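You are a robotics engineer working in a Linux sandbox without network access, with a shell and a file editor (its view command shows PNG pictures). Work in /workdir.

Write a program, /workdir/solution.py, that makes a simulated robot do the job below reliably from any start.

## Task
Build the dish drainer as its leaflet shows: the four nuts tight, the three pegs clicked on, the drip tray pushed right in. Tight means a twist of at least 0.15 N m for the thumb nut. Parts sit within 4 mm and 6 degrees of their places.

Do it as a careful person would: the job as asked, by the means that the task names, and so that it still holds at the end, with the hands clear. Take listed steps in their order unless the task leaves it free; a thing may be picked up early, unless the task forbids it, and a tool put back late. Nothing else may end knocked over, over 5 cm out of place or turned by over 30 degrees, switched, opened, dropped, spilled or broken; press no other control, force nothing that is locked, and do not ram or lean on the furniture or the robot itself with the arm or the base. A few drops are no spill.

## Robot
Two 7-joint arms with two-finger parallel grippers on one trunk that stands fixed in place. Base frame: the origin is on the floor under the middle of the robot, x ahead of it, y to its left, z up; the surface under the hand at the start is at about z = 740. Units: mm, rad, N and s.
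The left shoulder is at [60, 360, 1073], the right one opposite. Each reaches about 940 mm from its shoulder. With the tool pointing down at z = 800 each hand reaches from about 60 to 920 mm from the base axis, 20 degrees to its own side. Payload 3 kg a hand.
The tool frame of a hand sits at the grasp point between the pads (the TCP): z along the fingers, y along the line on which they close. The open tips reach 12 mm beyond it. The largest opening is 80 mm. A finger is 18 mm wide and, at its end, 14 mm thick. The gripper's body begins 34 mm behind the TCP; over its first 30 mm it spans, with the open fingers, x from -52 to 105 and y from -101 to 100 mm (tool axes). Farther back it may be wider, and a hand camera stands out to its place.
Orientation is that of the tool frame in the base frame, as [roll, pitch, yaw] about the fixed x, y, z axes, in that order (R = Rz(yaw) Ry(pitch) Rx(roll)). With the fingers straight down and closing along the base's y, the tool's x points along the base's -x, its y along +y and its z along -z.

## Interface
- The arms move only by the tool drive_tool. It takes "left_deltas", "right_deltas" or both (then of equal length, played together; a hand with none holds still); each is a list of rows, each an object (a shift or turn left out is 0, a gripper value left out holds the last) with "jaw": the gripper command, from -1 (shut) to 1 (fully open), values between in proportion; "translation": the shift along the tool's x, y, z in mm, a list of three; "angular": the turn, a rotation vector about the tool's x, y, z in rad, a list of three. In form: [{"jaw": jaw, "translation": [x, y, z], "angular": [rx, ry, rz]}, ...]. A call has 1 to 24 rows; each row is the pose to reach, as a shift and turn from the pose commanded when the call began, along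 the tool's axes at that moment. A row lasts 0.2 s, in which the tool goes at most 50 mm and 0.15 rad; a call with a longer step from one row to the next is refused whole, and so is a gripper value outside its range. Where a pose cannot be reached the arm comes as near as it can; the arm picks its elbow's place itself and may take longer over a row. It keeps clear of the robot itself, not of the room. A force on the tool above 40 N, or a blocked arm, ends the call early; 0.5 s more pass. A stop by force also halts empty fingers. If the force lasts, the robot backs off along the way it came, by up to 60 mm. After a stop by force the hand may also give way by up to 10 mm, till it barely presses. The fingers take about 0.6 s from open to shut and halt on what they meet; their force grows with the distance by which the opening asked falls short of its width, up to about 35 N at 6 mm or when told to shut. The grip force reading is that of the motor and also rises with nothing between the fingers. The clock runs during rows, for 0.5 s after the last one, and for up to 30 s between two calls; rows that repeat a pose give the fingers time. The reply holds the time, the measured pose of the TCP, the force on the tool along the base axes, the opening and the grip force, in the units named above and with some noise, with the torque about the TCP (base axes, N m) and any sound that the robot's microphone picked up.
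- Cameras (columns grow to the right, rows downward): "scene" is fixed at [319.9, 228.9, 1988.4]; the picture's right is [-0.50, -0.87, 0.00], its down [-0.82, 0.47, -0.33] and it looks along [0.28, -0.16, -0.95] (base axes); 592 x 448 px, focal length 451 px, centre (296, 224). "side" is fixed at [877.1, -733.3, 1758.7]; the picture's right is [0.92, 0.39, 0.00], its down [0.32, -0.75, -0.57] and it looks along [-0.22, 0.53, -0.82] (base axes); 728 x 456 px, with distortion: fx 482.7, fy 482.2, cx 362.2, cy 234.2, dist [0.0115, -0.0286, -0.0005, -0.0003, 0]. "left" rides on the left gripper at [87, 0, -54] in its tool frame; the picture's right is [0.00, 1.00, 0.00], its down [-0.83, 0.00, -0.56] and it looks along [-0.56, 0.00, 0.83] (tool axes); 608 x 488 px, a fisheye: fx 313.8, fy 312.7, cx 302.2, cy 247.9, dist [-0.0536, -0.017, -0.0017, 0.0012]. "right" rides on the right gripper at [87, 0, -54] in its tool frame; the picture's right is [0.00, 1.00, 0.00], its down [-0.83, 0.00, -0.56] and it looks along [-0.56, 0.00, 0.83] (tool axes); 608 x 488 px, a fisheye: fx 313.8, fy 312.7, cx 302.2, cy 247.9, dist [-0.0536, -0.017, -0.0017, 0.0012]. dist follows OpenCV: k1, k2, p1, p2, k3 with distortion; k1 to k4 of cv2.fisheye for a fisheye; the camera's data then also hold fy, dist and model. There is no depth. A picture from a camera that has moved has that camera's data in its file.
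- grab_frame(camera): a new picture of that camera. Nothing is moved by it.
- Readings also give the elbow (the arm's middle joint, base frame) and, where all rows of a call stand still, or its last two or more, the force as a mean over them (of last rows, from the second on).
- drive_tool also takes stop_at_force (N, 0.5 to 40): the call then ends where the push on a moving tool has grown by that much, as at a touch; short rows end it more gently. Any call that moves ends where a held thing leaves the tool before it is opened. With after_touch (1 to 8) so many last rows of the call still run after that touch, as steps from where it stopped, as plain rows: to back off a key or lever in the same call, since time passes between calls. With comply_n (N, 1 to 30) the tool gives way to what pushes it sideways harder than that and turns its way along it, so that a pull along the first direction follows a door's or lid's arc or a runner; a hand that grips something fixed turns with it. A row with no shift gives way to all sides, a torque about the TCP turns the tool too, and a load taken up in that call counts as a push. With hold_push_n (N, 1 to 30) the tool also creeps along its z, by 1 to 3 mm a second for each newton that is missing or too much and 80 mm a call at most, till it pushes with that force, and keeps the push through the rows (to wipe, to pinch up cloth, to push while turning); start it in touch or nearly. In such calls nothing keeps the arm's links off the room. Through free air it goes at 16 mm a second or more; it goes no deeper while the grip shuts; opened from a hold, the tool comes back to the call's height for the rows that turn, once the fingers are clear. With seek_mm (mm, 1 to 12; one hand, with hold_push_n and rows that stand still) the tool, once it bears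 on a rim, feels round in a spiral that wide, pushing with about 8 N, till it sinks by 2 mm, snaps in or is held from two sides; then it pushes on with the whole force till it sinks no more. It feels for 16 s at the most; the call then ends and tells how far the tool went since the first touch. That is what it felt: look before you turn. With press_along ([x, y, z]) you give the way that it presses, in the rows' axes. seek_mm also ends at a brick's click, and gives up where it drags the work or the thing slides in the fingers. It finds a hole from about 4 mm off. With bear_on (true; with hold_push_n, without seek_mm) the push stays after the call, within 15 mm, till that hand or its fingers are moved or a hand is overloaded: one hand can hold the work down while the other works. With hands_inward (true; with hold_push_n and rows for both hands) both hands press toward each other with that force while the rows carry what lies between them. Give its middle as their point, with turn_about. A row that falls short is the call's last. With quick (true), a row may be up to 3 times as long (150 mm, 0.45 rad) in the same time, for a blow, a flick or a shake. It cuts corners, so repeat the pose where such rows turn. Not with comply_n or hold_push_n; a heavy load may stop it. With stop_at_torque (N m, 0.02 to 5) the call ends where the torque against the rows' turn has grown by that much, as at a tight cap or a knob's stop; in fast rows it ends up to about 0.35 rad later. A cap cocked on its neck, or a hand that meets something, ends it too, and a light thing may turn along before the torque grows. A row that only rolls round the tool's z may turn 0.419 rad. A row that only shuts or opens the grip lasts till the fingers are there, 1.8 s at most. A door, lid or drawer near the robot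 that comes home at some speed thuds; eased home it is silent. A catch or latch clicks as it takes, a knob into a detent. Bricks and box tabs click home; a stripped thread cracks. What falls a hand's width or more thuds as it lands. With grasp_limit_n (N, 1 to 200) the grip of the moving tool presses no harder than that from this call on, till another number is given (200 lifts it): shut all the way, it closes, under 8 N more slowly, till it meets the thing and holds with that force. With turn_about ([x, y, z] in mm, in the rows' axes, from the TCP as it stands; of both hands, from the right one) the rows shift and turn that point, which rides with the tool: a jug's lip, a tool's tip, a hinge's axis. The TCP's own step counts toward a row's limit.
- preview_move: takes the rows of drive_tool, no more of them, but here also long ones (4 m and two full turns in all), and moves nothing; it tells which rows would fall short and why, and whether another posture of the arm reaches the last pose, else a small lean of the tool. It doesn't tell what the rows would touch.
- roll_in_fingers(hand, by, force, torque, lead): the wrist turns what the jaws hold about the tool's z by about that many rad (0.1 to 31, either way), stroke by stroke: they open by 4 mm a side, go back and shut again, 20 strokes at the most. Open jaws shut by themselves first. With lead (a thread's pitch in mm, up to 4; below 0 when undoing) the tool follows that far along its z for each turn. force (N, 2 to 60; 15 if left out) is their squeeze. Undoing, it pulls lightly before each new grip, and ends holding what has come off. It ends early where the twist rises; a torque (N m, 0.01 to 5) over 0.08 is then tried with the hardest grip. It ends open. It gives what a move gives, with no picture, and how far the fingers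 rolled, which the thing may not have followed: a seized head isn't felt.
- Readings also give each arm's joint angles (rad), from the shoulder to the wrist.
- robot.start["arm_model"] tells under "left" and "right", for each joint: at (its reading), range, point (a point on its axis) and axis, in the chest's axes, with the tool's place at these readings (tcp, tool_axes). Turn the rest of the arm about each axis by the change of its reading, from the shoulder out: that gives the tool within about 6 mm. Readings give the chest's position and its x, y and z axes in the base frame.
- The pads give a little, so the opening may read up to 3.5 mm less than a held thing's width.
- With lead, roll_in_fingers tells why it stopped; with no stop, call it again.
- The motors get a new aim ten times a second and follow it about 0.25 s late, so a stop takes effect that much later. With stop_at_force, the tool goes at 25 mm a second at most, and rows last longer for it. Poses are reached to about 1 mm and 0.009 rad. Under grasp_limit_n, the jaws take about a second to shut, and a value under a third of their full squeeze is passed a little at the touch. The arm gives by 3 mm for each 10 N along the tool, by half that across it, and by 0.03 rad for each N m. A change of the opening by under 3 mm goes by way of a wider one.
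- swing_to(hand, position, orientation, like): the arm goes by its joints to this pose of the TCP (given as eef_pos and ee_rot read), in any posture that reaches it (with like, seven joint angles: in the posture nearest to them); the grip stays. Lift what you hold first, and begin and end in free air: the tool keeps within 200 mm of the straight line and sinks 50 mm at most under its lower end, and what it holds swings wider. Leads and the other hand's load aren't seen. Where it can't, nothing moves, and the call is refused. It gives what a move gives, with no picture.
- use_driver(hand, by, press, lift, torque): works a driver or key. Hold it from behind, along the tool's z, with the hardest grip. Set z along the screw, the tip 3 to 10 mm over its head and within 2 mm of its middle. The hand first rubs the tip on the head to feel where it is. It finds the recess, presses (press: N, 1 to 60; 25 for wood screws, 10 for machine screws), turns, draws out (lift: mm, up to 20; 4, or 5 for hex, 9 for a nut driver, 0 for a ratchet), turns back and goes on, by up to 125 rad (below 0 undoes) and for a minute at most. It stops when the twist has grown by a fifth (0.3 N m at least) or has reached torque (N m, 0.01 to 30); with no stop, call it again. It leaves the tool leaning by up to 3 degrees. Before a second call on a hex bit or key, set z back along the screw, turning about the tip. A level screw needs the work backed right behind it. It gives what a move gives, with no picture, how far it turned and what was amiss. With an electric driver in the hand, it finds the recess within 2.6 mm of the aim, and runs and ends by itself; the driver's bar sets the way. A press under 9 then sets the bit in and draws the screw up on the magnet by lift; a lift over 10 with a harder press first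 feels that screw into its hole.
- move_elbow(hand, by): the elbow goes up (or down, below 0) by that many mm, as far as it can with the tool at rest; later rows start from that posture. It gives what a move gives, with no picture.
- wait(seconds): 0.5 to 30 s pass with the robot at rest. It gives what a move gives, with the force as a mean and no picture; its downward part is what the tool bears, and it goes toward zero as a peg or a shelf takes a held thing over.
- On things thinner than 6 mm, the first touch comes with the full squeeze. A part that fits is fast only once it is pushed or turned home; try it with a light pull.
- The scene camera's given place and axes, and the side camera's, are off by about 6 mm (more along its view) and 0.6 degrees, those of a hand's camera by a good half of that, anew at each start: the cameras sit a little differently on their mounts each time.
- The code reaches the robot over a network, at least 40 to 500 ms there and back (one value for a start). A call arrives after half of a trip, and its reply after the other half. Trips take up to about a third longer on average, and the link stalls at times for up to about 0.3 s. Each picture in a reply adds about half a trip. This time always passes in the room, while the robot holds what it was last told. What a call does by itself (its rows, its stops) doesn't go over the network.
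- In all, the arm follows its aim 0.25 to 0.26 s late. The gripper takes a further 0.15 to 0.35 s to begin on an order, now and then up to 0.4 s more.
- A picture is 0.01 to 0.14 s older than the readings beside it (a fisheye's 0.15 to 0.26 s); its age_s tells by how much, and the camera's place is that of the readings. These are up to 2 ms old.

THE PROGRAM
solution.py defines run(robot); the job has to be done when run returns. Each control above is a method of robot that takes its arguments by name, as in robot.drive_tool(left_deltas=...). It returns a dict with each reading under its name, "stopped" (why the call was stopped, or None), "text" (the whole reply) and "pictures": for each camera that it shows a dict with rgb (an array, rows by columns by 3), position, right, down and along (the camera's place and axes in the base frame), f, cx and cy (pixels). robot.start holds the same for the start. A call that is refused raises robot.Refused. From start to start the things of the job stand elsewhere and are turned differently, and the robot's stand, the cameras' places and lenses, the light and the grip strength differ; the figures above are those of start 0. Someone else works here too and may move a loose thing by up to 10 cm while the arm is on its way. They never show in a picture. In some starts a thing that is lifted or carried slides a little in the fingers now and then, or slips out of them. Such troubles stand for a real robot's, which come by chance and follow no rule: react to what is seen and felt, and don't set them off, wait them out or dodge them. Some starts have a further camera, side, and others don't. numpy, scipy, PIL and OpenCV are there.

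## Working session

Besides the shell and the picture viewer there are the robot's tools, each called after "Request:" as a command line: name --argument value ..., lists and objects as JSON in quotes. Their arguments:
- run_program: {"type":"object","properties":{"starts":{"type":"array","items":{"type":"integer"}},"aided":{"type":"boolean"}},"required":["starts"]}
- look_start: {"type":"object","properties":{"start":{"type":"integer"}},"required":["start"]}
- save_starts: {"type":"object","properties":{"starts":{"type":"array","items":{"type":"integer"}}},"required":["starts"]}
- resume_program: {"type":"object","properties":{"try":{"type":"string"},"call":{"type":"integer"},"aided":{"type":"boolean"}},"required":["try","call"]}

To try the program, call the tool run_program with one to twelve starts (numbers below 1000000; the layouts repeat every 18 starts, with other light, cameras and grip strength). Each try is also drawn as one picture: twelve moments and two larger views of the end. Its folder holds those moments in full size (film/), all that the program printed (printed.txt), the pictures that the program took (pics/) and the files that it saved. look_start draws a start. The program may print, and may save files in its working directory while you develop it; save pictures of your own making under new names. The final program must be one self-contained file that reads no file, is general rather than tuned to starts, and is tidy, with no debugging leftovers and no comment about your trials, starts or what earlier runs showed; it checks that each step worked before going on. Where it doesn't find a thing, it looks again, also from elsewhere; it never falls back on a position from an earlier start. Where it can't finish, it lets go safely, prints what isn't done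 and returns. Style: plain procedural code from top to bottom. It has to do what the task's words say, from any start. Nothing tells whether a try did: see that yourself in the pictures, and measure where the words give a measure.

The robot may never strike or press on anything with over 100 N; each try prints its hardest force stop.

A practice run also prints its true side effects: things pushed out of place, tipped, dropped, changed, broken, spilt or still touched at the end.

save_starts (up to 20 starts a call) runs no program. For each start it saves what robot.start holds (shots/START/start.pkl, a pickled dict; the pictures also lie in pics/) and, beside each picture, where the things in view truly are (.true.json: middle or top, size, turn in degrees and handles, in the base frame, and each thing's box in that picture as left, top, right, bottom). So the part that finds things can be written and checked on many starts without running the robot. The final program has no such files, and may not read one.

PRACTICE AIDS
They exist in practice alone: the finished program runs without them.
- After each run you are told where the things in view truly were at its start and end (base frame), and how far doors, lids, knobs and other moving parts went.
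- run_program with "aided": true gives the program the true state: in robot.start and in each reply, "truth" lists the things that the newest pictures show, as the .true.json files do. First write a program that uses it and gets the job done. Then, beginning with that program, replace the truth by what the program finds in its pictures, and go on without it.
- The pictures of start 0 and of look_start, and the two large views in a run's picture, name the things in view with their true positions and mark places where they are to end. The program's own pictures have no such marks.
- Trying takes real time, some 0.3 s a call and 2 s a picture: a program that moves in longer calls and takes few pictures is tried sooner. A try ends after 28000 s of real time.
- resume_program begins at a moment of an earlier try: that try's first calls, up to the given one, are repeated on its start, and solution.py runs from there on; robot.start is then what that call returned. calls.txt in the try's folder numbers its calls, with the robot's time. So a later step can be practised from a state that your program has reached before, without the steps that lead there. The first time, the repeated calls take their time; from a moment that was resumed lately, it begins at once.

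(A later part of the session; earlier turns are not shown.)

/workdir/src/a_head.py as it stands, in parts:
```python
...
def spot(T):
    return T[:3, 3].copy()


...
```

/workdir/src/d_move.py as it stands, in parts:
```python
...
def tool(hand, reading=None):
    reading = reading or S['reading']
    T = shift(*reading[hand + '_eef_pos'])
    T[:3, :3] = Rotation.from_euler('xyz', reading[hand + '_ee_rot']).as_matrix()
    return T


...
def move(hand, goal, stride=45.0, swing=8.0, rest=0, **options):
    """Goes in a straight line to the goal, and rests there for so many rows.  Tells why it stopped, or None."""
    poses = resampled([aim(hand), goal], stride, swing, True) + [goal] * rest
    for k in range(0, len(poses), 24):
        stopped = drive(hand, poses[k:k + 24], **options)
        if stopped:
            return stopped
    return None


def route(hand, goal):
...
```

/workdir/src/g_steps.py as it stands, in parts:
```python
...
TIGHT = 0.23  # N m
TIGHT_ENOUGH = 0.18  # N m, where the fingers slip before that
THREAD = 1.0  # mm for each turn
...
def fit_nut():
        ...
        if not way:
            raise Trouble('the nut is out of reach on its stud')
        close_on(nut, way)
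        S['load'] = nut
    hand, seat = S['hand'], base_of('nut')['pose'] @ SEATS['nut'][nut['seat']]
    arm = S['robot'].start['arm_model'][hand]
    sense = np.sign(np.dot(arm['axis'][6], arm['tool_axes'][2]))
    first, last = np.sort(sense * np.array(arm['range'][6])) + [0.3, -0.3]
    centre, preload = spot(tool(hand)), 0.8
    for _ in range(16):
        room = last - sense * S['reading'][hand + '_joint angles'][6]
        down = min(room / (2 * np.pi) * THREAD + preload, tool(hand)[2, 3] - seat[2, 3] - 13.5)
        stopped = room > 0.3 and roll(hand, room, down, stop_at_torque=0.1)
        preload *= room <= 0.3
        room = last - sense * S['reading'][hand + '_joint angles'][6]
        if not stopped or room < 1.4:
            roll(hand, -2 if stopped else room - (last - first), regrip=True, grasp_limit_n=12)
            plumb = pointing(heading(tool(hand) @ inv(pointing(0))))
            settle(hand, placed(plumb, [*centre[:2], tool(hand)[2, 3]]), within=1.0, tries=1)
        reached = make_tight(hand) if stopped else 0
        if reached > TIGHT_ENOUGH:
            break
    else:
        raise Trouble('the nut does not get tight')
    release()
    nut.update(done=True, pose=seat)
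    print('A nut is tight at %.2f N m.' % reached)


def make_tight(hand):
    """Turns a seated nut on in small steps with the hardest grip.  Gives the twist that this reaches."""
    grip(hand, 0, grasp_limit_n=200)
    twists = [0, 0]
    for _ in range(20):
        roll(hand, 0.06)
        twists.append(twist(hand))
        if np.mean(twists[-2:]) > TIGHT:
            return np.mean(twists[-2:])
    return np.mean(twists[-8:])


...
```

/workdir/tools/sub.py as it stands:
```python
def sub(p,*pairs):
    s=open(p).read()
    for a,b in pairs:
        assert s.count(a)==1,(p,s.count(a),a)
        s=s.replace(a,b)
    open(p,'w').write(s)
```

```bash
cd /workdir && cat src/e_find.py
```

```text
# ---------------------------------------------------------------- finding parts anywhere on the table

SLICES = {'frame': [FRAME_RIM], 'basket': [BASKET_RIM], 'tray': [12], 'cup': [15, 55, 95], 'peg': [12], 'nut': [10],
          'post': range(45, 146, 20), 'lying post': [11]}
DISTANCE = {'frame': 270, 'basket': 260, 'tray': 250, 'cup': 200, 'post': 190, 'peg': 160, 'nut': 140}
LOOKOUTS = [(400, 400, 0, -15), (680, 420, -60, -10), (580, 130, 75, -12), (380, 100, -10, 0)]  # x, y, yaw, pitch
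FLOORS = {'frame': FRAME_RIM - 28.5, 'basket': BASKET_RIM - 28.5, 'tray': 4}  # where a dropped part may come to lie
SURE = 0.58  # the share of its outline by which a part counts as seen
VERY_SURE = 0.8  # the share that leaves no doubt


def blurred(image, mm):
    return cv2.GaussianBlur(np.asarray(image, np.float32), (0, 0), mm / CELL)


def area(*outlines):
    """A map of the convex hulls of these sets of points."""
    mask = np.zeros(MAP, np.uint8)
    for points in outlines:
        cells = np.round((points[:, :2] - GRID[0, 0]) / CELL).astype(np.int32)
        cv2.fillConvexPoly(mask, cv2.convexHull(cells[:, ::-1].copy()), 1)
    return mask > 0


def distance_from(mask):
    return np.minimum(cv2.distanceTransform((~mask).astype(np.uint8), cv2.DIST_L2, 5), 1e4) * CELL


def footprints(things):
    return area(*[points_of([thing]) for thing in things])


def known():
    return [thing for thing in others(S['load']) if thing['kind'] != 'holder' and not thing.get('lost')]


def floors():
    """A map of the height of the floors of the frame, the basket and the tray; 0 elsewhere."""
    heights = np.zeros(MAP)
    for thing in known():
        if thing['kind'] in FLOORS:
            corners = apply(raised(thing['pose'], FLOORS[thing['kind']]), block(-122, 122, -80, 80, 0, 0))
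            heights = np.maximum(heights, area(corners) * corners[:, 2].mean())
    return heights


def taken():
    """A map of the places where a part is known to be, but for those floors that are being searched."""
    small = [thing for thing in known() if thing['kind'] not in FLOORS]
    return footprints(known()) & (S['floors'] == 0) | footprints(small)


def from_above(pic, image, height, aside=0.0):
    """What an image shows at this height (and so far aside), as a map of the table, and how well it sees each cell."""
    out = GRID[::3, ::3] - eye(pic)[0][:2]
    across = out[..., ::-1] * [1, -1] / (np.linalg.norm(out, axis=2, keepdims=True) + 1e-6)
    points = np.dstack([GRID[::3, ::3] + aside * across, np.full(out.shape[:2], height)])
    coarse = np.dstack([project(pic, points), np.sum((points - eye(pic)[0]) ** 2, 2)]).astype(np.float32)
    fine = cv2.warpAffine(coarse, np.eye(2, 3) * 3, MAP[::-1], borderMode=cv2.BORDER_REPLICATE)
    pixels, closeness = fine[..., :2], np.minimum(1e5 / fine[..., 2], 1.5)
    return sample(image, pixels), (sample(pic['free'], pixels) > 250) * closeness


def upright_edges(pic):
    """An image of the edges that point at the spot under the camera."""
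    out = np.dstack(np.indices(pic['free'].shape)[::-1]) - project(pic, eye(pic)[0] - [0, 0, 100])
    out /= np.linalg.norm(out, axis=2, keepdims=True) + 1e-6
    down, right = np.gradient(cv2.GaussianBlur(pic['any'], (0, 0), 0.7), axis=(0, 1))
    across = np.linalg.norm(right * out[..., 1:] - down * out[..., :1], axis=2)
    along = np.linalg.norm(right * out[..., :1] + down * out[..., 1:], axis=2)
    return cv2.dilate(np.clip((across - 3 * along) / 0.025, 0, 1).astype(np.float32), np.ones((3, 3)))


def streaks(pic):
    """An image of the narrow things that are lighter than what is on both sides of them."""
    light = cv2.morphologyEx(-pic['dark'], cv2.MORPH_OPEN, np.ones((4, 4), np.uint8))
    return np.minimum(cv2.morphologyEx(light, cv2.MORPH_TOPHAT, np.ones((17, 17), np.uint8)) / 0.15, 1)


def evidence(pic, kind):
    """A map of how much a picture speaks for such a part, and the weight of each cell."""
    heights = [np.maximum(S['table'] + BOARD / 2, S['floors'][::3, ::3]) + z for z in SLICES[kind]]
    if kind == 'post':
        image = upright_edges(pic)
        sides = [[from_above(pic, image, z, aside) for z in heights] for aside in (-7.2, 7.2)]
        shown, weight = np.moveaxis(sides, 2, 0)
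        return ((shown * weight).sum(1) / (weight.sum(1) + 1e-6)).min(0) - 0.3, weight.mean((0, 1))
    image = pic['blue'] if kind == 'tray' else streaks(pic) if kind == 'lying post' else pic[COLOUR[kind][0]]
    shown, weight = np.moveaxis([from_above(pic, image, z) for z in heights], 1, 0)
    if kind == 'tray':
        shown = np.clip(shown - S['neutral'][pic['hand']], -0.02, 0.12)
    if kind in ('cup', 'peg'):
        shown = np.log(np.clip(shown, 0.02, 0.2) / 0.02)
    return shown.mean(0), weight.min(0)


def likeness(pics, kind):
    """For each cell of the map, how much it looks like the place of such a part, and at which yaw."""
    shown, weight = np.moveaxis([evidence(pic, kind) for pic in pics], 1, 0)
    image = np.float32((shown * weight).sum(0) / (weight.sum(0) + (1 if kind == 'post' else 0.01)))
    if kind in ('post', 'cup'):
        return image if kind == 'post' else blurred(image, 25), np.zeros(image.shape)
    size = int(np.abs(cloud(kind)[:, :2]).max() / CELL * 1.2) + 16
    scores, yaws = [], np.arange(0, 360, 4 if SYMMETRY[kind] == 1 else 360)
    for yaw in yaws:
        shape = np.zeros((2 * size + 1,) * 2, np.uint8)
        for piece in SHAPES[kind]:
            if piece[:, 2].min() <= SLICES[kind][0] <= piece[:, 2].max():
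                corners = (apply(turn(z=yaw), piece)[:, 1::-1] / CELL + size) * 16
                cv2.fillConvexPoly(shape, cv2.convexHull(corners.astype(np.int32)), 1, cv2.LINE_8, 4)
        kernel = blurred(shape, 2.5) - blurred(shape, 10)
        scores.append(cv2.filter2D(image, -1, kernel / np.abs(kernel).sum()))
    return np.max(scores, 0), yaws[np.argmax(scores, 0)]


def candidates(pics, kind, region):
    """The places that look like such a part and hold no known thing, the likeliest first.
    The region is a map of weights."""
    score, yaw = likeness(pics, kind)
    feet = np.min([np.linalg.norm(GRID - shoulder(hand)[:2], axis=2) for hand in SIDE], 0) < ARM_FOOT + 70
    score = np.where((region > 0) & ~feet, score * region, -np.inf)
    while score.max() > -np.inf:
        score[distance_from(taken()) < 8] = -np.inf
        cell = np.unravel_index(score.argmax(), score.shape)
        yield shift(*GRID[cell], max(ground(GRID[cell]), S['floors'][cell])) @ turn(z=yaw[cell])
        score[np.linalg.norm(GRID - GRID[cell], axis=2) < (22 if kind in ('post', 'peg', 'nut') else 50)] = -np.inf


def guesses(pics, kind, region):
    """The candidates for a part; for a post that has been lost, in turn with those for one that has fallen over."""
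    lying = candidates(pics, 'lying post', region) if kind == 'post' and loose('holder') else iter(())
    for guess in candidates(pics, kind, region):
        yield guess
        for T in islice(lying, 1):
            yield T @ FALLEN


def rests(kind, guess):
    """Ways in which a part may rest about where the guess has it, in groups, the likeliest first."""
    centre = apply(guess, MIDDLE[kind])
    upright = shift(*centre[:2], max(ground(centre), points_of([{'kind': kind, 'pose': guess}])[:, 2].min()))
    yield [guess]
    yield [upright @ turn(z=yaw) for yaw in range(0, 360 // SYMMETRY[kind], 30)]
    half = MIDDLE[kind][2]
    for tilt, height in [(90, np.abs(cloud(kind)[:, 0]).max())] + [(30, 13), (180, half)] * (kind == 'nut'):
        yield [raised(upright, height) @ turn(z=yaw) @ turn(y=tilt) @ shift(z=-half)
               for yaw in range(0, 360, 30 if tilt < 180 else 360)]


def flat_pose_near(pics, kind, guess):
    """The pose of a flat part, on the table or a board and either way round."""
    poses = guess, on_table(guess), raised(on_table(guess), BOARD)
    poses = [fit(pics, kind, T, ON_TABLE, (12, 7, 4, 3)) for T in poses]
    for flips in ((0,), (0, 180)):
        poses = [fit(pics, kind, T @ turn(z=flip), ANY_WAY, (4, 3, 2), stiffness=2) for T in poses for flip in flips]
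        poses = [max(poses, key=lambda T: agreement(pics, kind, T, 2))]
    return poses[0], agreement(pics, kind, poses[0])


def pose_near(pics, kind, guess, enough=0.85):
    """The pose near the guess that fits the pictures best, and the share of its outline that they show."""
    if SYMMETRY[kind] == 1:
        return flat_pose_near(pics, kind, guess)
    if kind == 'post' and lean(guess) > 60:
        T, share = flat_pose_near(pics, 'lying post', min(guess @ spins(kind) @ inv(FALLEN), key=lean))
        return T @ FALLEN, share
    best = (0.0, guess)
    for group in rests(kind, guess):
        for T in group:
            T = fit(pics, kind, fit(pics, kind, T, (0, 1, 2), (12, 7)), ANY_WAY, (8, 5, 3, 2, 2))
            doubt = 0.14 * (lean(T) > 3.5) if kind == 'post' else 0.04 * (lean(T) > 45)
            best = max(best, (agreement(pics, kind, T) - doubt, T), key=lambda item: item[0])
        if best[0] > enough:
            break
    return grounded(pics, kind, best[1]), best[0]


def grounded(pics, kind, T):
    """Refines a pose by the knowledge that a part so near the table or a board rests on it."""
    upright = kind in ('nut', 'peg') and lean(T) < 6
    if upright:
        T = fit(pics, kind, shift(*spot(T)), (0, 1, 2))
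    levels = S['table'] + np.array([BOARD] if kind == 'post' and lean(T) < 45 else [0, BOARD])
    for _ in range(2):
        rise = min(levels - apply(T, np.vstack(SHAPES[kind]))[:, 2].min(), key=abs)
        if abs(rise) < 6:
            T = fit(pics, kind, raised(T, rise), (0, 1) if upright else (0, 1, 3, 4, 5))
    return T


def stands_free(thing):
    """Whether a part rests on the table, a board or a floor, and in no known thing's place."""
    height = points_of([thing])[:, 2].min() - max(S['table'], on_map('floors', middle(thing)))
    return -6 < height < BOARD + 6 and not taken()[area(middle(thing)[None])].any()


def showing(pics, point):
    """The nearest of the pictures that show a point."""
    near = sorted((pic for pic in pics if shows(pic, point)), key=lambda pic: np.linalg.norm(eye(pic)[0] - point))
    return [pic for pic in near[:5] if np.linalg.norm(eye(pic)[0] - point) < 520]


def proof(thing, seen_closely):
    """The share of its outline by which a part counts as found.  It is more for a post, which has no colour."""
    if thing['kind'] != 'post':
        return SURE
    return VERY_SURE if lean(thing['pose']) > 45 else 0.68 if seen_closely else 0.75


def search(kind, number, pics, region):
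    """Finds so many more parts of a kind in a region, with a closer look where the pictures leave a doubt."""
    found, visited, doubts = [], [], []
    for _ in range(number + 4):
        if doubts:
            visited.append(doubts[0])
            pics += views(apply(doubts[0], MIDDLE[kind]), 260, pitches=(0, 12))
        doubts = []
        for guess in guesses(pics, kind, region):
            thing = {'kind': kind, 'pose': guess}
            near = unhidden(showing(pics, middle(thing)), thing)
            rays = np.array([unit(eye(pic)[0] - middle(thing)) for pic in near]).reshape(-1, 3)
            seen_closely = any(apart(guess, T)[0] < 30 for T in visited)
            if (rays @ rays.T).min(initial=1) < (0.97 if seen_closely else 0.88):
                thing['pose'], share = pose_near(near, kind, guess, 0.7)
                if share > (VERY_SURE if doubts else proof(thing, seen_closely)) and stands_free(thing):
                    S['things'].append(thing)
                    found.append(thing)
                    if len(found) == number:
                        return found
                    continue
            if not seen_closely:
                doubts.append(guess)
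            if len(doubts) == 6:
                break
    raise Trouble('a %s is nowhere to be seen' % kind)


def look_round():
    """Pictures of the whole table, from both hands."""
    pics = []
    for hand, side in SIDE.items():
        for x, y, yaw, pitch in LOOKOUTS:
            T = pointing(side * yaw, pitch)
            travel(hand, placed(T, [x, side * y, 1080] - apply(T, CAMERA)), 80)
            pics.append(picture(hand))
    return pics


def calibrate(pics):
    """Finds the frame, and from it how the hand cameras really sit on their mounts."""
    thick = [k for k, piece in enumerate(SHAPES['frame']) if len(piece) > 16 or piece[:, 2].min() > FRAME_RIM - 3]
    T = next(candidates(pics, 'frame', np.ones(MAP, bool)))
    T = fit(showing(pics, spot(T)), 'frame', T, ON_TABLE, (12, 8), thick)
    for hand in ('left', 'right'):
        pics += views(apply(T, [20, 0, 40]), DISTANCE['frame'], pitches=(25, 0, -25), hand=hand)
    near = [pic for pic in pics if shows(pic, apply(T, MIDDLE['frame']))]
    T = fit(near, 'frame', T, LEVEL, (12, 8, 6), thick, tuple(SIDE))
    T = fit(near, 'frame', T, LEVEL, (4, 3, 2, 2), None, tuple(SIDE))
    for hand in SIDE:
        if sum(agreement([pic], 'frame', T) > 0.8 for pic in near if pic['hand'] == hand) < 3:
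            raise Trouble('the frame is not seen well enough')
    S.update(calibrated=True, table=T[2, 3], frame={'kind': 'frame', 'pose': T})
    S['things'].append(S['frame'])


def map_table(pics):
    """Maps the boards on which the parts are laid out, the table between them, and the free room over it."""
    for hand in SIDE:
        hues = [pic['blue'][pic['free'] > 0] for pic in pics if pic['hand'] == hand]
        S['neutral'][hand] = np.median(np.concatenate(hues))
    masks = [np.float32(pic['blue'] < S['neutral'][pic['hand']] - 0.22) for pic in pics]
    shown, weight = np.moveaxis([from_above(pic, mask, S['table'] + BOARD) for pic, mask in zip(pics, masks)], 1, 0)
    tan = np.uint8((shown * weight).sum(0) > 0.45 * weight.sum(0))
    count, labels = cv2.connectedComponents(cv2.morphologyEx(tan, cv2.MORPH_OPEN, np.ones((7, 7), np.uint8)))
    boards = []
    for centre, size, yaw in (cv2.minAreaRect(np.float32(GRID[labels == k])) for k in range(1, count)):
        if min(size) > 200:
            kind = 'narrow board' if min(size) < 310 else 'wide board'
            T = shift(*centre, S['table']) @ turn(z=yaw + 90 * (size[0] > size[1]))
            boards.append(apply(fit(pics, kind, T, ON_TABLE, (16, 12, 8, 5, 3)), SHAPES[kind][0])[:, :2])
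    table = area(np.vstack(boards + [points_of([S['frame']])[:, :2]] * (len(boards) < 2)))
    room = (distance_from(table) < 45) | footprints([S['frame']]) | (np.abs(GRID) < PARKED[:2] + 110).all(2)
    S['off_boards'] = distance_from(area(*boards)) - distance_from(~area(*boards))
    S['off_table'] = distance_from(table) - distance_from(~table)
    S['off_room'] = distance_from(np.maximum.accumulate(room[::-1])[::-1])


def whole_table():
    return np.interp(S['off_table'], [0, 200], [1, 0.5], right=0)


def survey():
    """Finds every part, keeping high up until the tall ones are known."""
    S.update(things=[], lowest=S['table'] + 210, calibrated=False, mount={hand: np.zeros(6) for hand in SIDE},
             neutral={}, off_boards=np.full(MAP, 99.0), off_room=np.zeros(MAP), floors=np.zeros(MAP))
    start = S['robot'].start
    S['camera'] = {hand: inv(tool(hand, start)) @ camera_pose(start['pictures'][hand]) for hand in SIDE}
    pics = look_round()
    calibrate(pics)
    map_table(pics)
    for kind in ('basket', 'tray', 'cup', 'post', 'peg', 'nut'):
        search(kind, NUMBER[kind], pics, whole_table())
    note_holders()
    S['lowest'] = S['table']


def note_holders():
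    """Notes the square holders in which the posts stand.  They are turned like the rows that they form."""
    feet = np.array([complex(*spot(post['pose'])[:2]) for post in loose('post')])
    spans = feet[:, None] - feet
    rows = np.sum(spans[np.abs(spans) < 1.25 * np.abs(spans[spans != 0]).min()] ** 4)
    square = turn(z=np.angle(rows, deg=True) / 4)
    S['things'] += [{'kind': 'holder', 'pose': placed(square, spot(post['pose']))} for post in loose('post')]


def squared(pics, T):
    """A post that stands in its holder is turned like that, which its own outline tells less well."""
    for holder in loose('holder'):
        if lean(T) < 3 and apart(T, holder['pose'])[0] < 6 and abs(wrap(heading(T) - heading(holder['pose']), 90)) < 16:
            return fit(pics, 'post', T @ turn(z=wrap(heading(holder['pose']) - heading(T), 90)), (0, 1, 3, 4))
    return T


def on_table(T):
    """The pose of a flat part, without the small errors that lift or tilt it."""
    return shift(*spot(T)[:2], S['table']) @ turn(z=heading(T))


def loose(*kinds):
    return [thing for thing in S['things'] if thing['kind'] in kinds and 'seat' not in thing]


def mounted(*kinds):
    return [thing for thing in S['things'] if 'seat' in thing and (thing['kind'] in kinds or not kinds)]


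def find_again(thing):
    """Searches for a part that is not where it was: first round that place, then all over the table."""
    last = middle(thing)
    thing['lost'] = True
    S.update(lowest=S['table'] + 235, floors=floors() * (thing['kind'] not in FLOORS))
    try:
        pics = views(np.append(last[:2], S['table'] + 20), 300, pitches=(0, 0, 0))
        try:
            found = search(thing['kind'], 1, pics, np.linalg.norm(GRID - last[:2], axis=2) < 220)
        except Trouble:
            found = search(thing['kind'], 1, pics + look_round(), whole_table())
        thing['pose'] = found[0]['pose']
        thing['lost'] = False
        S['things'] = others(*found)
    finally:
        S.update(lowest=S['table'], floors=np.zeros(MAP))


def locate(thing):
    """Looks closely at a part from two sides, or from more if in doubt, and notes its pose.  Gives the pictures."""
    kind = thing['kind']
    for _ in range(3):
        if thing.get('lost'):
            find_again(thing)
        pics = unhidden(views(middle(thing), DISTANCE[kind], thing), thing)
        T, share = pose_near(pics, kind, thing['pose'])
        if 0.4 < share < VERY_SURE:
            pics = unhidden(views(middle(thing), DISTANCE[kind], thing, earlier=pics), thing)
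            T, share = pose_near(pics, kind, thing['pose'])
        if share > SURE:
            thing['pose'] = squared(pics, T) if kind == 'post' else T
            return pics
        thing['lost'] = True
    raise Trouble('the %s is not seen well enough' % kind)


def follow_drainer(pics):
    """Corrects the pose of the frame and of all that is on it.  Tells whether the pictures show it there."""
    top = (mounted('basket') or [S['frame']])[0]
    pics = unhidden(pics, top)
    T = fit(pics, top['kind'], top['pose'], ON_TABLE, (5, 3, 2, 2), stiffness=0.5)
    if agreement(pics, top['kind'], T, least=400) < SURE:
        return False
    change = T @ inv(top['pose'])
    for thing in [S['frame']] + mounted():
        thing['pose'] = change @ thing['pose']
    return True


def locate_drainer():
    """Looks at the frame with all that is on it, and searches for it if it has been moved."""
    frame = S['frame']
    for _ in range(3):
        pics = views(apply(frame['pose'], [20, 0, 110 if mounted('basket') else 40]), DISTANCE['frame'], frame)
        seen, before = follow_drainer(pics), frame['pose']
        for thing in [frame] + mounted():
            thing['lost'] = not seen
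        if seen:
            return pics
        if S['load']:
            break
        find_again(frame)
        frame['pose'] = on_table(frame['pose'])
        for thing in mounted():
            thing.update(pose=frame['pose'] @ inv(before) @ thing['pose'], lost=False)
    raise Trouble('the frame is not seen well enough')
```

```bash
cd /workdir && cat src/b_shapes.py; sed -n '60,95p' src/z_dev.py | cut -c1-250; cat tools/dev.py tools/res.sh tools/hook_drop.py /tmp/t13.py | cut -c1-220
```

```text
# ---------------------------------------------------------------- the parts, as lists of convex pieces
# The drainer's axes: x toward the cup holder, y from the front (tray handle, pegs) to the back.

def rod(a, b, radius, end_radius=None):
    a, b = np.array(a, float), np.array(b, float)
    sides = 8 if radius < 2.8 else 24
    w = unit(b - a)
    u = unit(np.cross(w, [0, 0, 1] if abs(w[2]) < 0.9 else [0, 1, 0]))
    angle = np.arange(sides)[:, None] * 2 * np.pi / sides
    ring = (np.cos(angle) * u + np.sin(angle) * np.cross(w, u)) * 2 / (1 + np.cos(np.pi / sides))
    return np.vstack([a + radius * ring, b + (end_radius or radius) * ring])


def wire(points, radius):
    return [rod(a, b, radius) for a, b in zip(points, points[1:])]


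def lathe(*profile):
    """The convex body through these (radius, height) pairs."""
    return np.vstack([rod((0, 0, z0), (0, 0, z1), r0, r1) for (r0, z0), (r1, z1) in zip(profile, profile[1:])])


def block(x0, x1, y0, y1, z0, z1):
    return np.array([[x, y, z] for x in (x0, x1) for y in (y0, y1) for z in (z0, z1)], float)


def rounded(half_x, half_y, z):
    """The points round a level rectangle with rounded corners."""
    return np.array([[sx * (half_x - 8 + 8 * np.cos(a)), sy * (half_y - 8 + 8 * np.sin(a)), z]
                     for sx in (-1, 1) for sy in (-1, 1) for a in np.linspace(0, np.pi / 2, 5)])


def wire_basket(rim):
    pieces = []
    for s in (-1, 1):
        pieces += [rod((-130, s * 85, rim), (130, s * 85, rim), 2.5), rod((s * 140, -75, rim), (s * 140, 75, rim), 2.5)]
        pieces += wire([(x, s * 40, rim - depth) for x, depth in ((-140, 0), (-118, 28), (118, 28), (140, 0))], 1.2)
    for x in np.linspace(-118, 118, 15):
        pieces += wire([(x, -85, rim), (x, -81.2, rim - 28), (x, -76, rim - 31), (x, 76, rim - 31),
                        (x, 81.2, rim - 28), (x, 85, rim)], 1.2)
    return pieces


def frame_pieces():
    pieces = [rod((x, y, 0), (x, y, LEG_TOP), 12) for x, y in CORNERS] + wire_basket(FRAME_RIM)
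    pieces += wire([(140, -47, FRAME_RIM), (206.5, -47, FRAME_RIM), (206.5, 47, FRAME_RIM), (140, 47, FRAME_RIM)], 2.25)
    for s in (-1, 1):
        hoop = (140, FRAME_RIM), (140, 14.5), (206.5, 14.5), (206.5, FRAME_RIM)
        pieces += wire([(x, s * 25, z) for x, z in hoop], 1.8)
        pieces.append(block(s * 122.5, s * 127, -75, 75, 4, 15))
    return pieces + [block(-130, 130, 86.4, 90.8, 4, 15)]


def basket_pieces():
    pieces = [rod((x, y, BASKET_RIM - 3), (x, y, BASKET_RIM + 3), 11.6) for x, y in CORNERS] + wire_basket(BASKET_RIM)
    for x, y in PINS:
        pieces += [block(x - 7.5, x + 7.5, -112.8, -84, 30.1, TAB_TOP), rod((x, y, TAB_TOP), (x, y, PIN_TOP), 3)]
    return pieces


CORNERS = [(-140, 85), (140, 85), (-140, -85), (140, -85)]
PINS = [(-75, -105.3), (0, -105.3), (75, -105.3)]
LEG_TOP, FRAME_RIM, SOCKET_FLOOR = 72.0, 66.2, 30.0
BASKET_RIM, TAB_TOP, PIN_TOP = 32.4, 34.2, 52.0
SHOULDER, STUD_TOP = 150.0, 167.0
TRAY_HANDLE = (0, -116.8, 14)  # a point on its front face

SHAPES = {
    'frame': frame_pieces(),
    'basket': basket_pieces(),
    'tray': [np.vstack([rounded(121, 85, 15.3), rounded(121, 85, 2.4), rounded(119, 83, 0)]),
             np.vstack([block(-25, 25, -116.8, -111.5, 0, 22), block(-24, 24, -115.8, -112.5, 0, 23.5)]),
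             block(-25, 25, -112, -80, 0, 3)],
    'cup': [np.vstack([rounded(28.1, 42, 99.5), rounded(26, 40, 3.5), rounded(20, 34, 0)])],
    'post': [block(-6, 6, -6, 6, 0, SHOULDER), lathe((2.9, SHOULDER), (2.9, STUD_TOP - 1.5), (1.9, STUD_TOP))],
    'peg': [lathe((10.7, 0), (10.7, 20), (6.7, 30.3)), lathe((6.7, 30.3), (6, 57), (3.4, 61.7))],
    'nut': [lathe((12.8, 0), (12.8, 15.2), (10, 18.8))],
    'holder': [lathe((12, 0), (12, 30))],
    'narrow board': [block(-130, 130, -230, 230, 0, BOARD)],
    'wide board': [block(-175, 175, -230, 230, 0, BOARD)],
}
FALLEN = shift(-SHOULDER / 2, 0, 6) @ turn(y=90)
SHAPES['lying post'] = [apply(FALLEN, piece) for piece in SHAPES['post']]
MIDDLE = {kind: np.array([0, 0, np.vstack(pieces)[:, 2].max() / 2]) for kind, pieces in SHAPES.items()}
NUMBER = {'frame': 1, 'basket': 1, 'tray': 1, 'cup': 1, 'post': 4, 'peg': 3, 'nut': 4}
SYMMETRY = {'frame': 1, 'basket': 1, 'tray': 1, 'cup': 2, 'post': 4, 'lying post': 1, 'peg': 24, 'nut': 24}

# Where the parts belong: nuts and pegs in the basket's axes, the others in the frame's.
SEATS = {
    'tray': [shift()],
    'cup': [shift(173.3, 0, 16.5)],
    'post': [shift(x, y, SOCKET_FLOOR) for x, y in CORNERS],
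    'basket': [shift(z=SOCKET_FLOOR + SHOULDER - BASKET_RIM + 2.5)],
    'nut': [shift(x, y, BASKET_RIM + 3.5) for x, y in CORNERS],
    'peg': [shift(x, y, TAB_TOP + 1) for x, y in PINS],
}
# How far above its seat a part first meets what guides it, above which height it may still bear on the rim of that,
# and how high it may stay once it is guided.
ENTRY = {'frame': 90, 'tray': 5, 'cup': 52, 'post': 42, 'basket': 17, 'nut': 11, 'peg': 17}
ON_RIM = {'cup': 44, 'post': 34, 'basket': np.inf, 'nut': 6.6, 'peg': 14}
GUIDED = {'cup': 20, 'post': 20, 'basket': 3, 'nut': 8.5, 'peg': 14}
wrapped('persist', checkpoint)
wrapped('calibrate', None, lambda r, pics: log('calibrated', pp(S['frame']['pose']), {h: (m * [1, 1, 1, 1e3, 1e3, 1e3]).round(1) for h, m in S['mount'].items()}))
wrapped('search', None, lambda r, kind, *a: log('found', kind, [pp(t['pose']) for t in r]))
wrapped('choose_site', None, lambda r: log('site', pp(r[0]), [t['kind'] for t in r[1]]))
wrapped('locate', None, lambda r, t: log('located', t['kind'], pp(t['pose']), '%.2f' % agreement(r, t['kind'], t['pose']), true_near(t)))
wrapped('find_again', lambda t: log('FIND AGAIN', t['kind']))
wrapped('locate_drainer', lambda: log('LOCATE DRAINER'))
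wrapped('set_aside', lambda t: log('set aside', t['kind']), nest=True)
wrapped('recover', lambda: log('RECOVER'), nest=True)
def _closed(r, t, way):
    G = way['style']['grip']; log('closed', way['hand'], t['kind'], 'cost %.1f' % way['cost'], 'pitch %.0f' % (180 - lean(G)), 'w', opening(way['hand']), 'path', way['path'])
wrapped('close_on', None, _closed)
def _regard0(*a, **k): S['g0'] = S['load']['grip']
wrapped('regard', _regard0, lambda r, *a, **k: log('regard', spot(inv(S['load']['grip']) @ S['g0']).round(1), 'r%s' % np.degrees(rotvec(inv(S['load']['grip']) @ S['g0'])).round(1), '%.2f' % agreement(r, S['load']['kind'], S['load']['pose']), true_nea
def _follow0(pics): S['f0'] = S['frame']['pose']
wrapped('follow_drainer', _follow0, lambda r, pics: log('drainer', pp(inv(S['f0']) @ S['frame']['pose']) if r else 'NOT SEEN', len(pics)))
wrapped('lower', None, lambda r, goal, *a: log('lowered', pp(inv(goal) @ S['load']['pose']), force(S['hand']), bool(S['reading']['stopped'])))
wrapped('click_on', None, lambda r, goal: log('clicked', r, pp(inv(goal) @ S['load']['pose']), force(S['hand'])))
wrapped('push_tray', None, lambda r: log('pushed', r, S['hand'], pp(inv(S['frame']['pose']) @ mounted('tray')[0]['pose'])))
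wrapped('seen_on_seat', None, lambda r, t: log('on seat', t['kind'], 'NOT SEEN' if r is None else pp(r), true_near(t)))
def _rolled(r, hand, angle, down=0, regrip=False, **k):
    j = S['reading'][hand + '_joint angles'][6]
    if not regrip: S['turned'] = S.get('turned', 0) + abs(j - S['j0'])
    if r: log('roll stopped', '%.1f' % S['turned'], spot(tool(hand)), force(hand), S['reading'][hand + '_moment'])
wrapped('roll', lambda hand, *a, **k: S.update(j0=S['reading'][hand + '_joint angles'][6]), _rolled)
wrapped('make_tight', None, lambda r, hand: log('tight', r, 'turned %.1f' % S.pop('turned', 0), 'twist %.2f' % twist(hand), spot(tool(hand)), force(hand)))
def _call_text(name, **k):
    try: return _call(name, **k)
    except Trouble:
        log('TEXT', repr(S['reading']['text'])[:900]); raise
_call, call = call, _call_text
_build0 = build
def build():
    try: _build0()
    except Exception:
        log(traceback.format_exc()); raise
import sys,pickle,types,time,glob,os
sys.path.insert(0,'/workdir'); sys.path.insert(0,'/workdir/tools')
from solution import *
import solution
from builtins import print
from snaps import load
from mont import mont
START0=pickle.load(open('/workdir/shots/0/start.pkl','rb'))
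S.update(tried=[],mount={L:np.zeros(6),R:np.zeros(6)},calibrated=True,clouds={},table=740.0,things=[],load=None,hand=R,robot=types.SimpleNamespace(start=START0),reading=START0)
def pics_of(run,*names):
    D=load(run); out=[]
    for k,d in D.items():
        if not names or any(n in k for n in names):
            if 'mount' in d: S['mount']=dict(d['mount'])
            h=d['pic']['hand']; S['camera']={h:inv(tool(h,d['read']))@camera_pose(d['pic'])}; p=prepared(h,d['pic'],d['read'][h+'_gripper_width']); p['name']=k; out.append(p)
    return out
REL={}
def shot(run,n,state=True):
    """picture number n (call number) of a run; restores the state of that moment"""
    d=pickle.load(open(f'/workdir/runs/{run}/shot_{n:04d}.pkl','rb'))
    if state: S.update(d['S']); S['reading']=d['read']; S['truth']=d['truth']
    if 'camera' not in d['S']: S['camera']={d['hand']:inv(tool(d['hand'],d['read']))@camera_pose(d['pic'])}
    p=prepared(d['hand'],dict(d['pic'],rgb=cv2.imdecode(d['png'],1)),d['read'][d['hand']+'_gripper_width']); p['name']=f'{run} {n}'; p['truth']=d['truth']
    return p
def shots(run,a=0,b=9999): return [n for n in sorted(int(f[-8:-4]) for f in glob.glob(f'/workdir/runs/{run}/shot_*.pkl')) if a<=n<=b]
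def restore(run,n):
    k=max(int(f[-8:-4]) for f in glob.glob(f'/workdir/runs/{run}/state_*.pkl') if int(f[-8:-4])<=n)
    S.update(pickle.load(open(f'/workdir/runs/{run}/state_{k:04d}.pkl','rb')))
def draw(pic,items,size=None,zoom=2,reach=2.5):
    im=cv2.resize((255*(pic['rgb']/255.)**0.75).astype(np.uint8),None,fx=zoom,fy=zoom,interpolation=cv2.INTER_CUBIC); allp=[]
    for kind,T in items:
        if kind=='holder': continue
        m=matches(pic,kind,T,reach)
        for px,o,f in zip(m['pixel'],m['offset'],m['found']):
            c=(0,255,0) if f and abs(o)<1.3 else (255,0,0)
            x,y=np.round((px+.5)*zoom-.5).astype(int); im[max(y,0):y+1+(zoom>2),max(x,0):x+1+(zoom>2)]=c
        allp.append(m['pixel'])
    if size:
        P=np.vstack(allp+[np.zeros((0,2))]); c=(P.min(0)+P.max(0))/2*zoom if len(P) else np.array([300,240])*zoom
        x=int(np.clip(c[0]-size/2,0,im.shape[1]-size)); y=int(np.clip(c[1]-size/2,0,im.shape[0]-size)); im=im[y:y+size,x:x+size]
    return np.ascontiguousarray(im[::-1,::-1])
STARTS=(0,1,2,4,5,7,9,10,11,13,15,16)
def true_of(run):
    T=pickle.load(open(run+'/truth.pkl','rb'))
    return [{'kind':KIND[n],'pose':P} for n in KIND for P in truth(n,T)]
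def calibrated(s,*names):
    S['calibrated']=True
    run=f'runs/020_start{s}'; pics=pics_of(run,*names); S['mount']=dict(pickle.load(open('tools/mounts.pkl','rb'))[s][0])
    return pics,true_of(run)
#!/bin/bash
# tools/res.sh RUN CALL [extra.py]: build a solution.py that goes on from that saved step
f=$(printf "/workdir/runs/%s/state_%04d.pkl" $1 $2); ls $f || exit 1
cat > /tmp/mr.py <<F
_build, _persist = build, persist
def persist(step, *a):
    if 'wait_for' in S:
        if (step.__name__, a, len(mounted('peg'))) != S['wait_for'] and not (step.__name__, a) in (('mount', ('post',)), ('fit_nut', ()), ('mount', ('peg',))): return []
        del S['wait_for']
    return _persist(step, *a)
def build():
    S.update(pickle.load(open('$f', 'rb'))); S['wait_for'] = S['step']
    _build()
F
cat $3 /dev/null >> /tmp/mr.py
cd /workdir; ./mk.sh /tmp/mr.py


_fetch = fetch
def fetch(kind, seats):
    way = _fetch(kind, seats)
    if 'drops' not in S:
        c = [t['centre'] for t in S['robot'].start['truth'] if 'frame' in t['name']][0]
        S['drops'] = int(c[0]) % 4
    if kind == 'post' and len(mounted(kind)) == S['drops']:
        S['drops'] = -1
        load, hand = S['load'], S['hand']
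        pose = load['pose']; load['pose'] = shift(0, 0, 746) @ FALLEN
        places = free_places(load); load['pose'] = pose
        front = [S['frame']['pose'] @ shift(x, y) @ turn(z=a) @ FALLEN for x in (-40, 0, 40) for y in (-190, -215, -240) for a in range(0, 360, 30)]
        front = [P for P in front if (lambda q: on_map('off_table', q).max() < -5 and on_map('off_boards', q).min() > 15 and cdist(q, points_of(others(load))).min() > 40)(apply(P, cloud('post')))]
        places = front or places
        goals = np.array([shift(*spot(P)[:2], P[2, 3] - 2) @ turn(*22 * np.cross([0, 0, 1], P[:3, 2])) @ s for P in places for s in spins(kind)])
        cost = effort(hand, raised(goals, 5) @ load['grip'], load['style']['wide'], others(load))
        cost += np.random.default_rng(int(S['reading']['time_s'])).random(len(cost))
        goal = goals[cost.argmin()]
        travel(hand, raised(goal, 60) @ load['grip'])
        move(hand, raised(goal, -6) @ load['grip'], stride=4, rest=2, stop_at_force=2)
        log('TEST DROP', kind, pp(goal), pp(load['pose']))
        release()
        move(hand, raised(aim(hand), min(60, CEILING - tool(hand)[2, 3])))
        load.update(pose=shift(-30, 30, 0) @ load['pose'], lost=True)
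        raise Trouble('TEST the %s slipped' % kind)
    return way
import sys,re; sys.path.insert(0,'/workdir/tools')
from dev import *
run='031_start59'; restore(run,340); p=shot(run,shots(run,333,345)[-1])
post=[t for t in loose('post') if lean(t['pose'])>45][0]
t0=time.time(); places=free_places(post); print([middle(dict(post,pose=P)).round() for P in places[::8]])
w=plan(post,[[P,raised(P,lift('post'))] for P in places]); print(w and (w['cost'],w['hand'],spot(w['style']['grip']),w['path']),time.time()-t0)
```

```bash
cd /workdir && cp -r src src_v5 && python3 - <<'E'
import sys; sys.path.insert(0,'tools')
from sub import sub
sub('src/g_steps.py',
("    centre, preload = spot(tool(hand)), 0.8\n","    centre, preload, reached = spot(tool(hand)), 0.8, [0]\n"),
("""        reached = make_tight(hand) if stopped else 0
        if reached > TIGHT_ENOUGH:
            break
""","""        if stopped:
            reached.append(make_tight(hand))
            if reached[-1] > TIGHT or min(reached[-2:]) > TIGHT_ENOUGH:
                break
"""),
("% reached)","% max(reached))"),
('''Gives the twist that this reaches."""''','''Gives the greatest twist that this reaches."""'''),
("    return np.mean(twists[-8:])\n","    return np.convolve(twists, np.ones(3) / 3).max()\n"),
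("TIGHT_ENOUGH = 0.18  # N m, where the fingers slip before that","TIGHT_ENOUGH = 0.18  # N m, reached twice in a row, where the fingers slip before that"),
)
E
sed -n '30,110p' runs/033_start1011/dev.log | cut -c1-220
```

```text
 437.2 #169  TEXT "time_s: 437.2\nleft_eef_pos: [430.4, 420.8, 1329.9]\nleft_ee_rot: [3.142, 0.0, 3.138]\nleft_wrist_force: [-0.1, 1.3, 0.2]\nleft_moment: [-0.06, 0.0, 0.0]\nleft_gripper_width: 79.8\nleft_finger_force: 0
 437.2 #169  PRINT Setback: the cup slipped out of the fingers.
 437.2 #169  RECOVER
 439.2 #170  FIND AGAIN cup
 456.8 #179  found cup ['[ 714.6 -458.6  748.3] y15.6 t[ 0.2 -0.6]']
 466.1 #183  located cup [ 715.1 -459.4  748. ] y15.8 t[-0.   0.2] 0.80 
 488.5 #191  closed right cup cost 2.2 pitch 0 w 56.3 path 0
 492.6 #193  regard [0.3 0.1 0.2] r[-0.6  0.2  0.8] 0.73 
 503.1 #198  regard [0.3 0.2 0.2] r[0.2 0.  0.3] 0.89 
 503.1 #198  drainer [-0.7 -0.3  0. ] y-0.0 t[0. 0.] 1
 505.0 #200  regard [0.2 0.  0.1] r[ 0.1 -0.1  0.2] 0.90 
 505.0 #200  drainer [0. 0. 0.] y-0.0 t[0. 0.] 1
 514.3 #203  lowered [ 0.3 -1.2  0.3] y-0.3 t[ 0.2 -0.1] [-1.3 -0.2  0.1] True
 528.2 #211  drainer [0.  0.1 0. ] y-0.0 t[0. 0.] 2
 528.2 #211  on seat cup [ 0.8 -1.5  0.2] y0.8 t[0. 0.] 
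 528.2 #211  == fit_part post
 539.6 #217  located post [ 689.1 -295.1  747.9] y0.4 t[-0.2  0.1] 0.88 
 553.1 #223  closed right post cost 1.1 pitch 0 w 11.7 path 1
 556.9 #225  regard [-0.1 -0.2  8.3] r[-0.  -0.2  0. ] 0.91 
 561.6 #228  regard [0.3 0.  8.1] r[-0.   1.8 -0.1] 0.92 
 561.6 #228  drainer [ 0.  -0.3  0. ] y0.0 t[0. 0.] 1
 564.4 #230  regard [-0.  -0.  -0.1] r[ 0.1  0.  -0. ] 0.88 
 564.4 #230  drainer [ 0.1 -0.1  0. ] y0.0 t[0. 0.] 1
 566.7 #231  lowered [ 0.1 -0.  55.4] y0.1 t[0.1 0.5] [-0.4  0.9  0.8] True
 566.7 #232  regard [ 0.  -0.  11.1] r[ 0.1 -1.6 -0.1] 0.93 
 570.3 #235  regard [ 0.  -0.1  0.1] r[-0.1 -0.  -0. ] 0.87 
 570.3 #235  drainer [-0.1 -0.   0. ] y0.0 t[0. 0.] 1
 577.3 #237  lowered [-1.  -0.   2.5] y0.0 t[0.1 0. ] [ 0.4 -0.5  0.7] True
 589.5 #244  drainer [0.3 0.1 0. ] y-0.0 t[0. 0.] 2
 589.5 #244  on seat post [ 0.  -0.  -0.2] y-178.9 t[0. 0.] 
 589.5 #244  == fit_part post
 599.5 #249  located post [ 688.6 -384.6  747.9] y0.4 t[ 0. -0.] 0.89 
 610.5 #254  closed right post cost 0.1 pitch 0 w 11.5 path 2
 614.4 #256  regard [ 0.1 -0.   0. ] r[-0.   0.5 -0.1] 0.99 
 618.1 #257  TEXT "time_s: 618.1\nleft_eef_pos: [431.0, 419.3, 1329.8]\nleft_ee_rot: [3.142, 0.0, 3.138]\nleft_wrist_force: [0.2, 0.1, -0.3]\nleft_moment: [0.01, 0.05, -0.01]\nleft_gripper_width: 79.8\nleft_finger_force:
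 618.1 #257  PRINT Setback: the post slipped out of the fingers.
 618.1 #257  RECOVER
 618.1 #257  FIND AGAIN post
 678.8 #274  found post ['[ 625.9 -302.6  753.8] y153.7 t[-63.3  26.7]']
 695.2 #278  located post [ 626.5 -301.8  752.4] y154.8 t[-63.4  26.6] 0.90 
 708.0 #282  located post [ 768.8 -294.6  747.9] y0.4 t[0.1 0. ] 0.96 
 723.6 #289  closed right post cost 0.7 pitch 0 w 11.7 path 2
 727.4 #291  regard [ 0.1 -0.   0.3] r[ 0.1 -0.1 -0. ] 0.98 
 731.4 #293  regard [ 0.  -0.   0.1] r[-0.1  0.  -0. ] 0.97 
 731.4 #293  drainer [-0.3  0.3 -0. ] y-0.1 t[0. 0.] 1
 743.7 #299  lowered [ 0.3 -1.3 -0.4] y0.0 t[-0.1 -0.1] [-0.3 -0.2  0.7] True
 756.1 #307  drainer [ 0.1 -0.4  0. ] y0.1 t[0. 0.] 2
 756.1 #307  on seat post [ 0.4 -0.1  0.3] y179.9 t[0. 0.] 
 756.1 #307  == fit_part post
 767.4 #311  located post [ 626.1 -302.2  752.8] y154.1 t[-63.5  26.5] 0.84 
 778.6 #315  located post [ 769.  -384.3  747.9] y0.4 t[0.1 0. ] 0.90 
 787.7 #319  closed right post cost 0.2 pitch 0 w 11.5 path 1
 791.5 #321  regard [-0. -0.  0.] r[ 0.  -0.1  0. ] 1.00 
 801.0 #326  regard [ 0.1 -0.1  0.2] r[-0.   0.  -0.1] 0.93 
 801.0 #326  drainer [0.1 0.1 0. ] y-0.0 t[0. 0.] 1
 813.8 #332  lowered [0.5 0.  0.1] y-0.1 t[-0.3  0. ] [-0.4 -0.4  0. ] True
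 826.0 #339  drainer [-0.4 -0.1  0. ] y0.0 t[0. 0.] 2
 826.0 #339  on seat post [ 0.1 -0.5  0.1] y91.4 t[0. 0.] 
 826.0 #339  == fit_part post
 839.0 #344  located post [ 625.8 -302.1  753.7] y154.3 t[-63.4  26.6] 0.90 
 839.0 #344  set aside post
 850.9 #348    located post [ 626.2 -302.3  753. ] y155.1 t[-63.6  26.4] 0.84 
 850.9 #348  set aside peg
 861.1 #352    located peg [ 499.1 -260.4  747.9] y0.0 t[0. 0.] 0.95 
 872.9 #358    closed right peg cost 0.0 pitch 0 w 12.5 path 0
 875.8 #360    regard [ 0.1 -0.1  0.2] r[-0.6  0.1  0. ] 1.00 
 890.7 #368    lowered [ 0.  -0.2 -0.1] y0.0 t[-0.2 -0.1] [ 0.2  0.1 -1.2] True
 903.7 #375  located post [ 625.9 -302.1  753.5] y154.2 t[-63.4  26.6] 0.89 
 903.7 #375  set aside post
 916.3 #379    located post [ 626.3 -301.9  752.4] y154.1 t[-63.6  26.4] 0.93 
 916.3 #379  set aside peg
 929.7 #384    located peg [ 579.2 -368.7  747.9] y0.0 t[0. 0.] 0.99 
 945.8 #392    closed right peg cost 0.0 pitch 0 w 12.4 path 0
 948.7 #394    regard [ 0.1 -0.   0.1] r[0.3 0.  0. ] 1.00 
 962.7 #401    lowered [ 0.9 -0.6 -0.2] y-0.1 t[0.2 0.2] [-0.3 -1.1 -0.4] True
 976.8 #408  located post [ 625.8 -302.3  753.7] y154.2 t[-63.4  26.6] 0.85 
 976.8 #408  set aside post
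 992.5 #413    located post [ 626.  -302.1  752.8] y154.6 t[-63.6  26.4] 0.91 
 992.5 #413  set aside peg
1006.5 #418    located peg [ 579.  -369.2  747.9] y0.0 t[0. 0.] 0.99 
1028.5 #428    closed right peg cost 0.4 pitch 15 w 12.5 path 0
```

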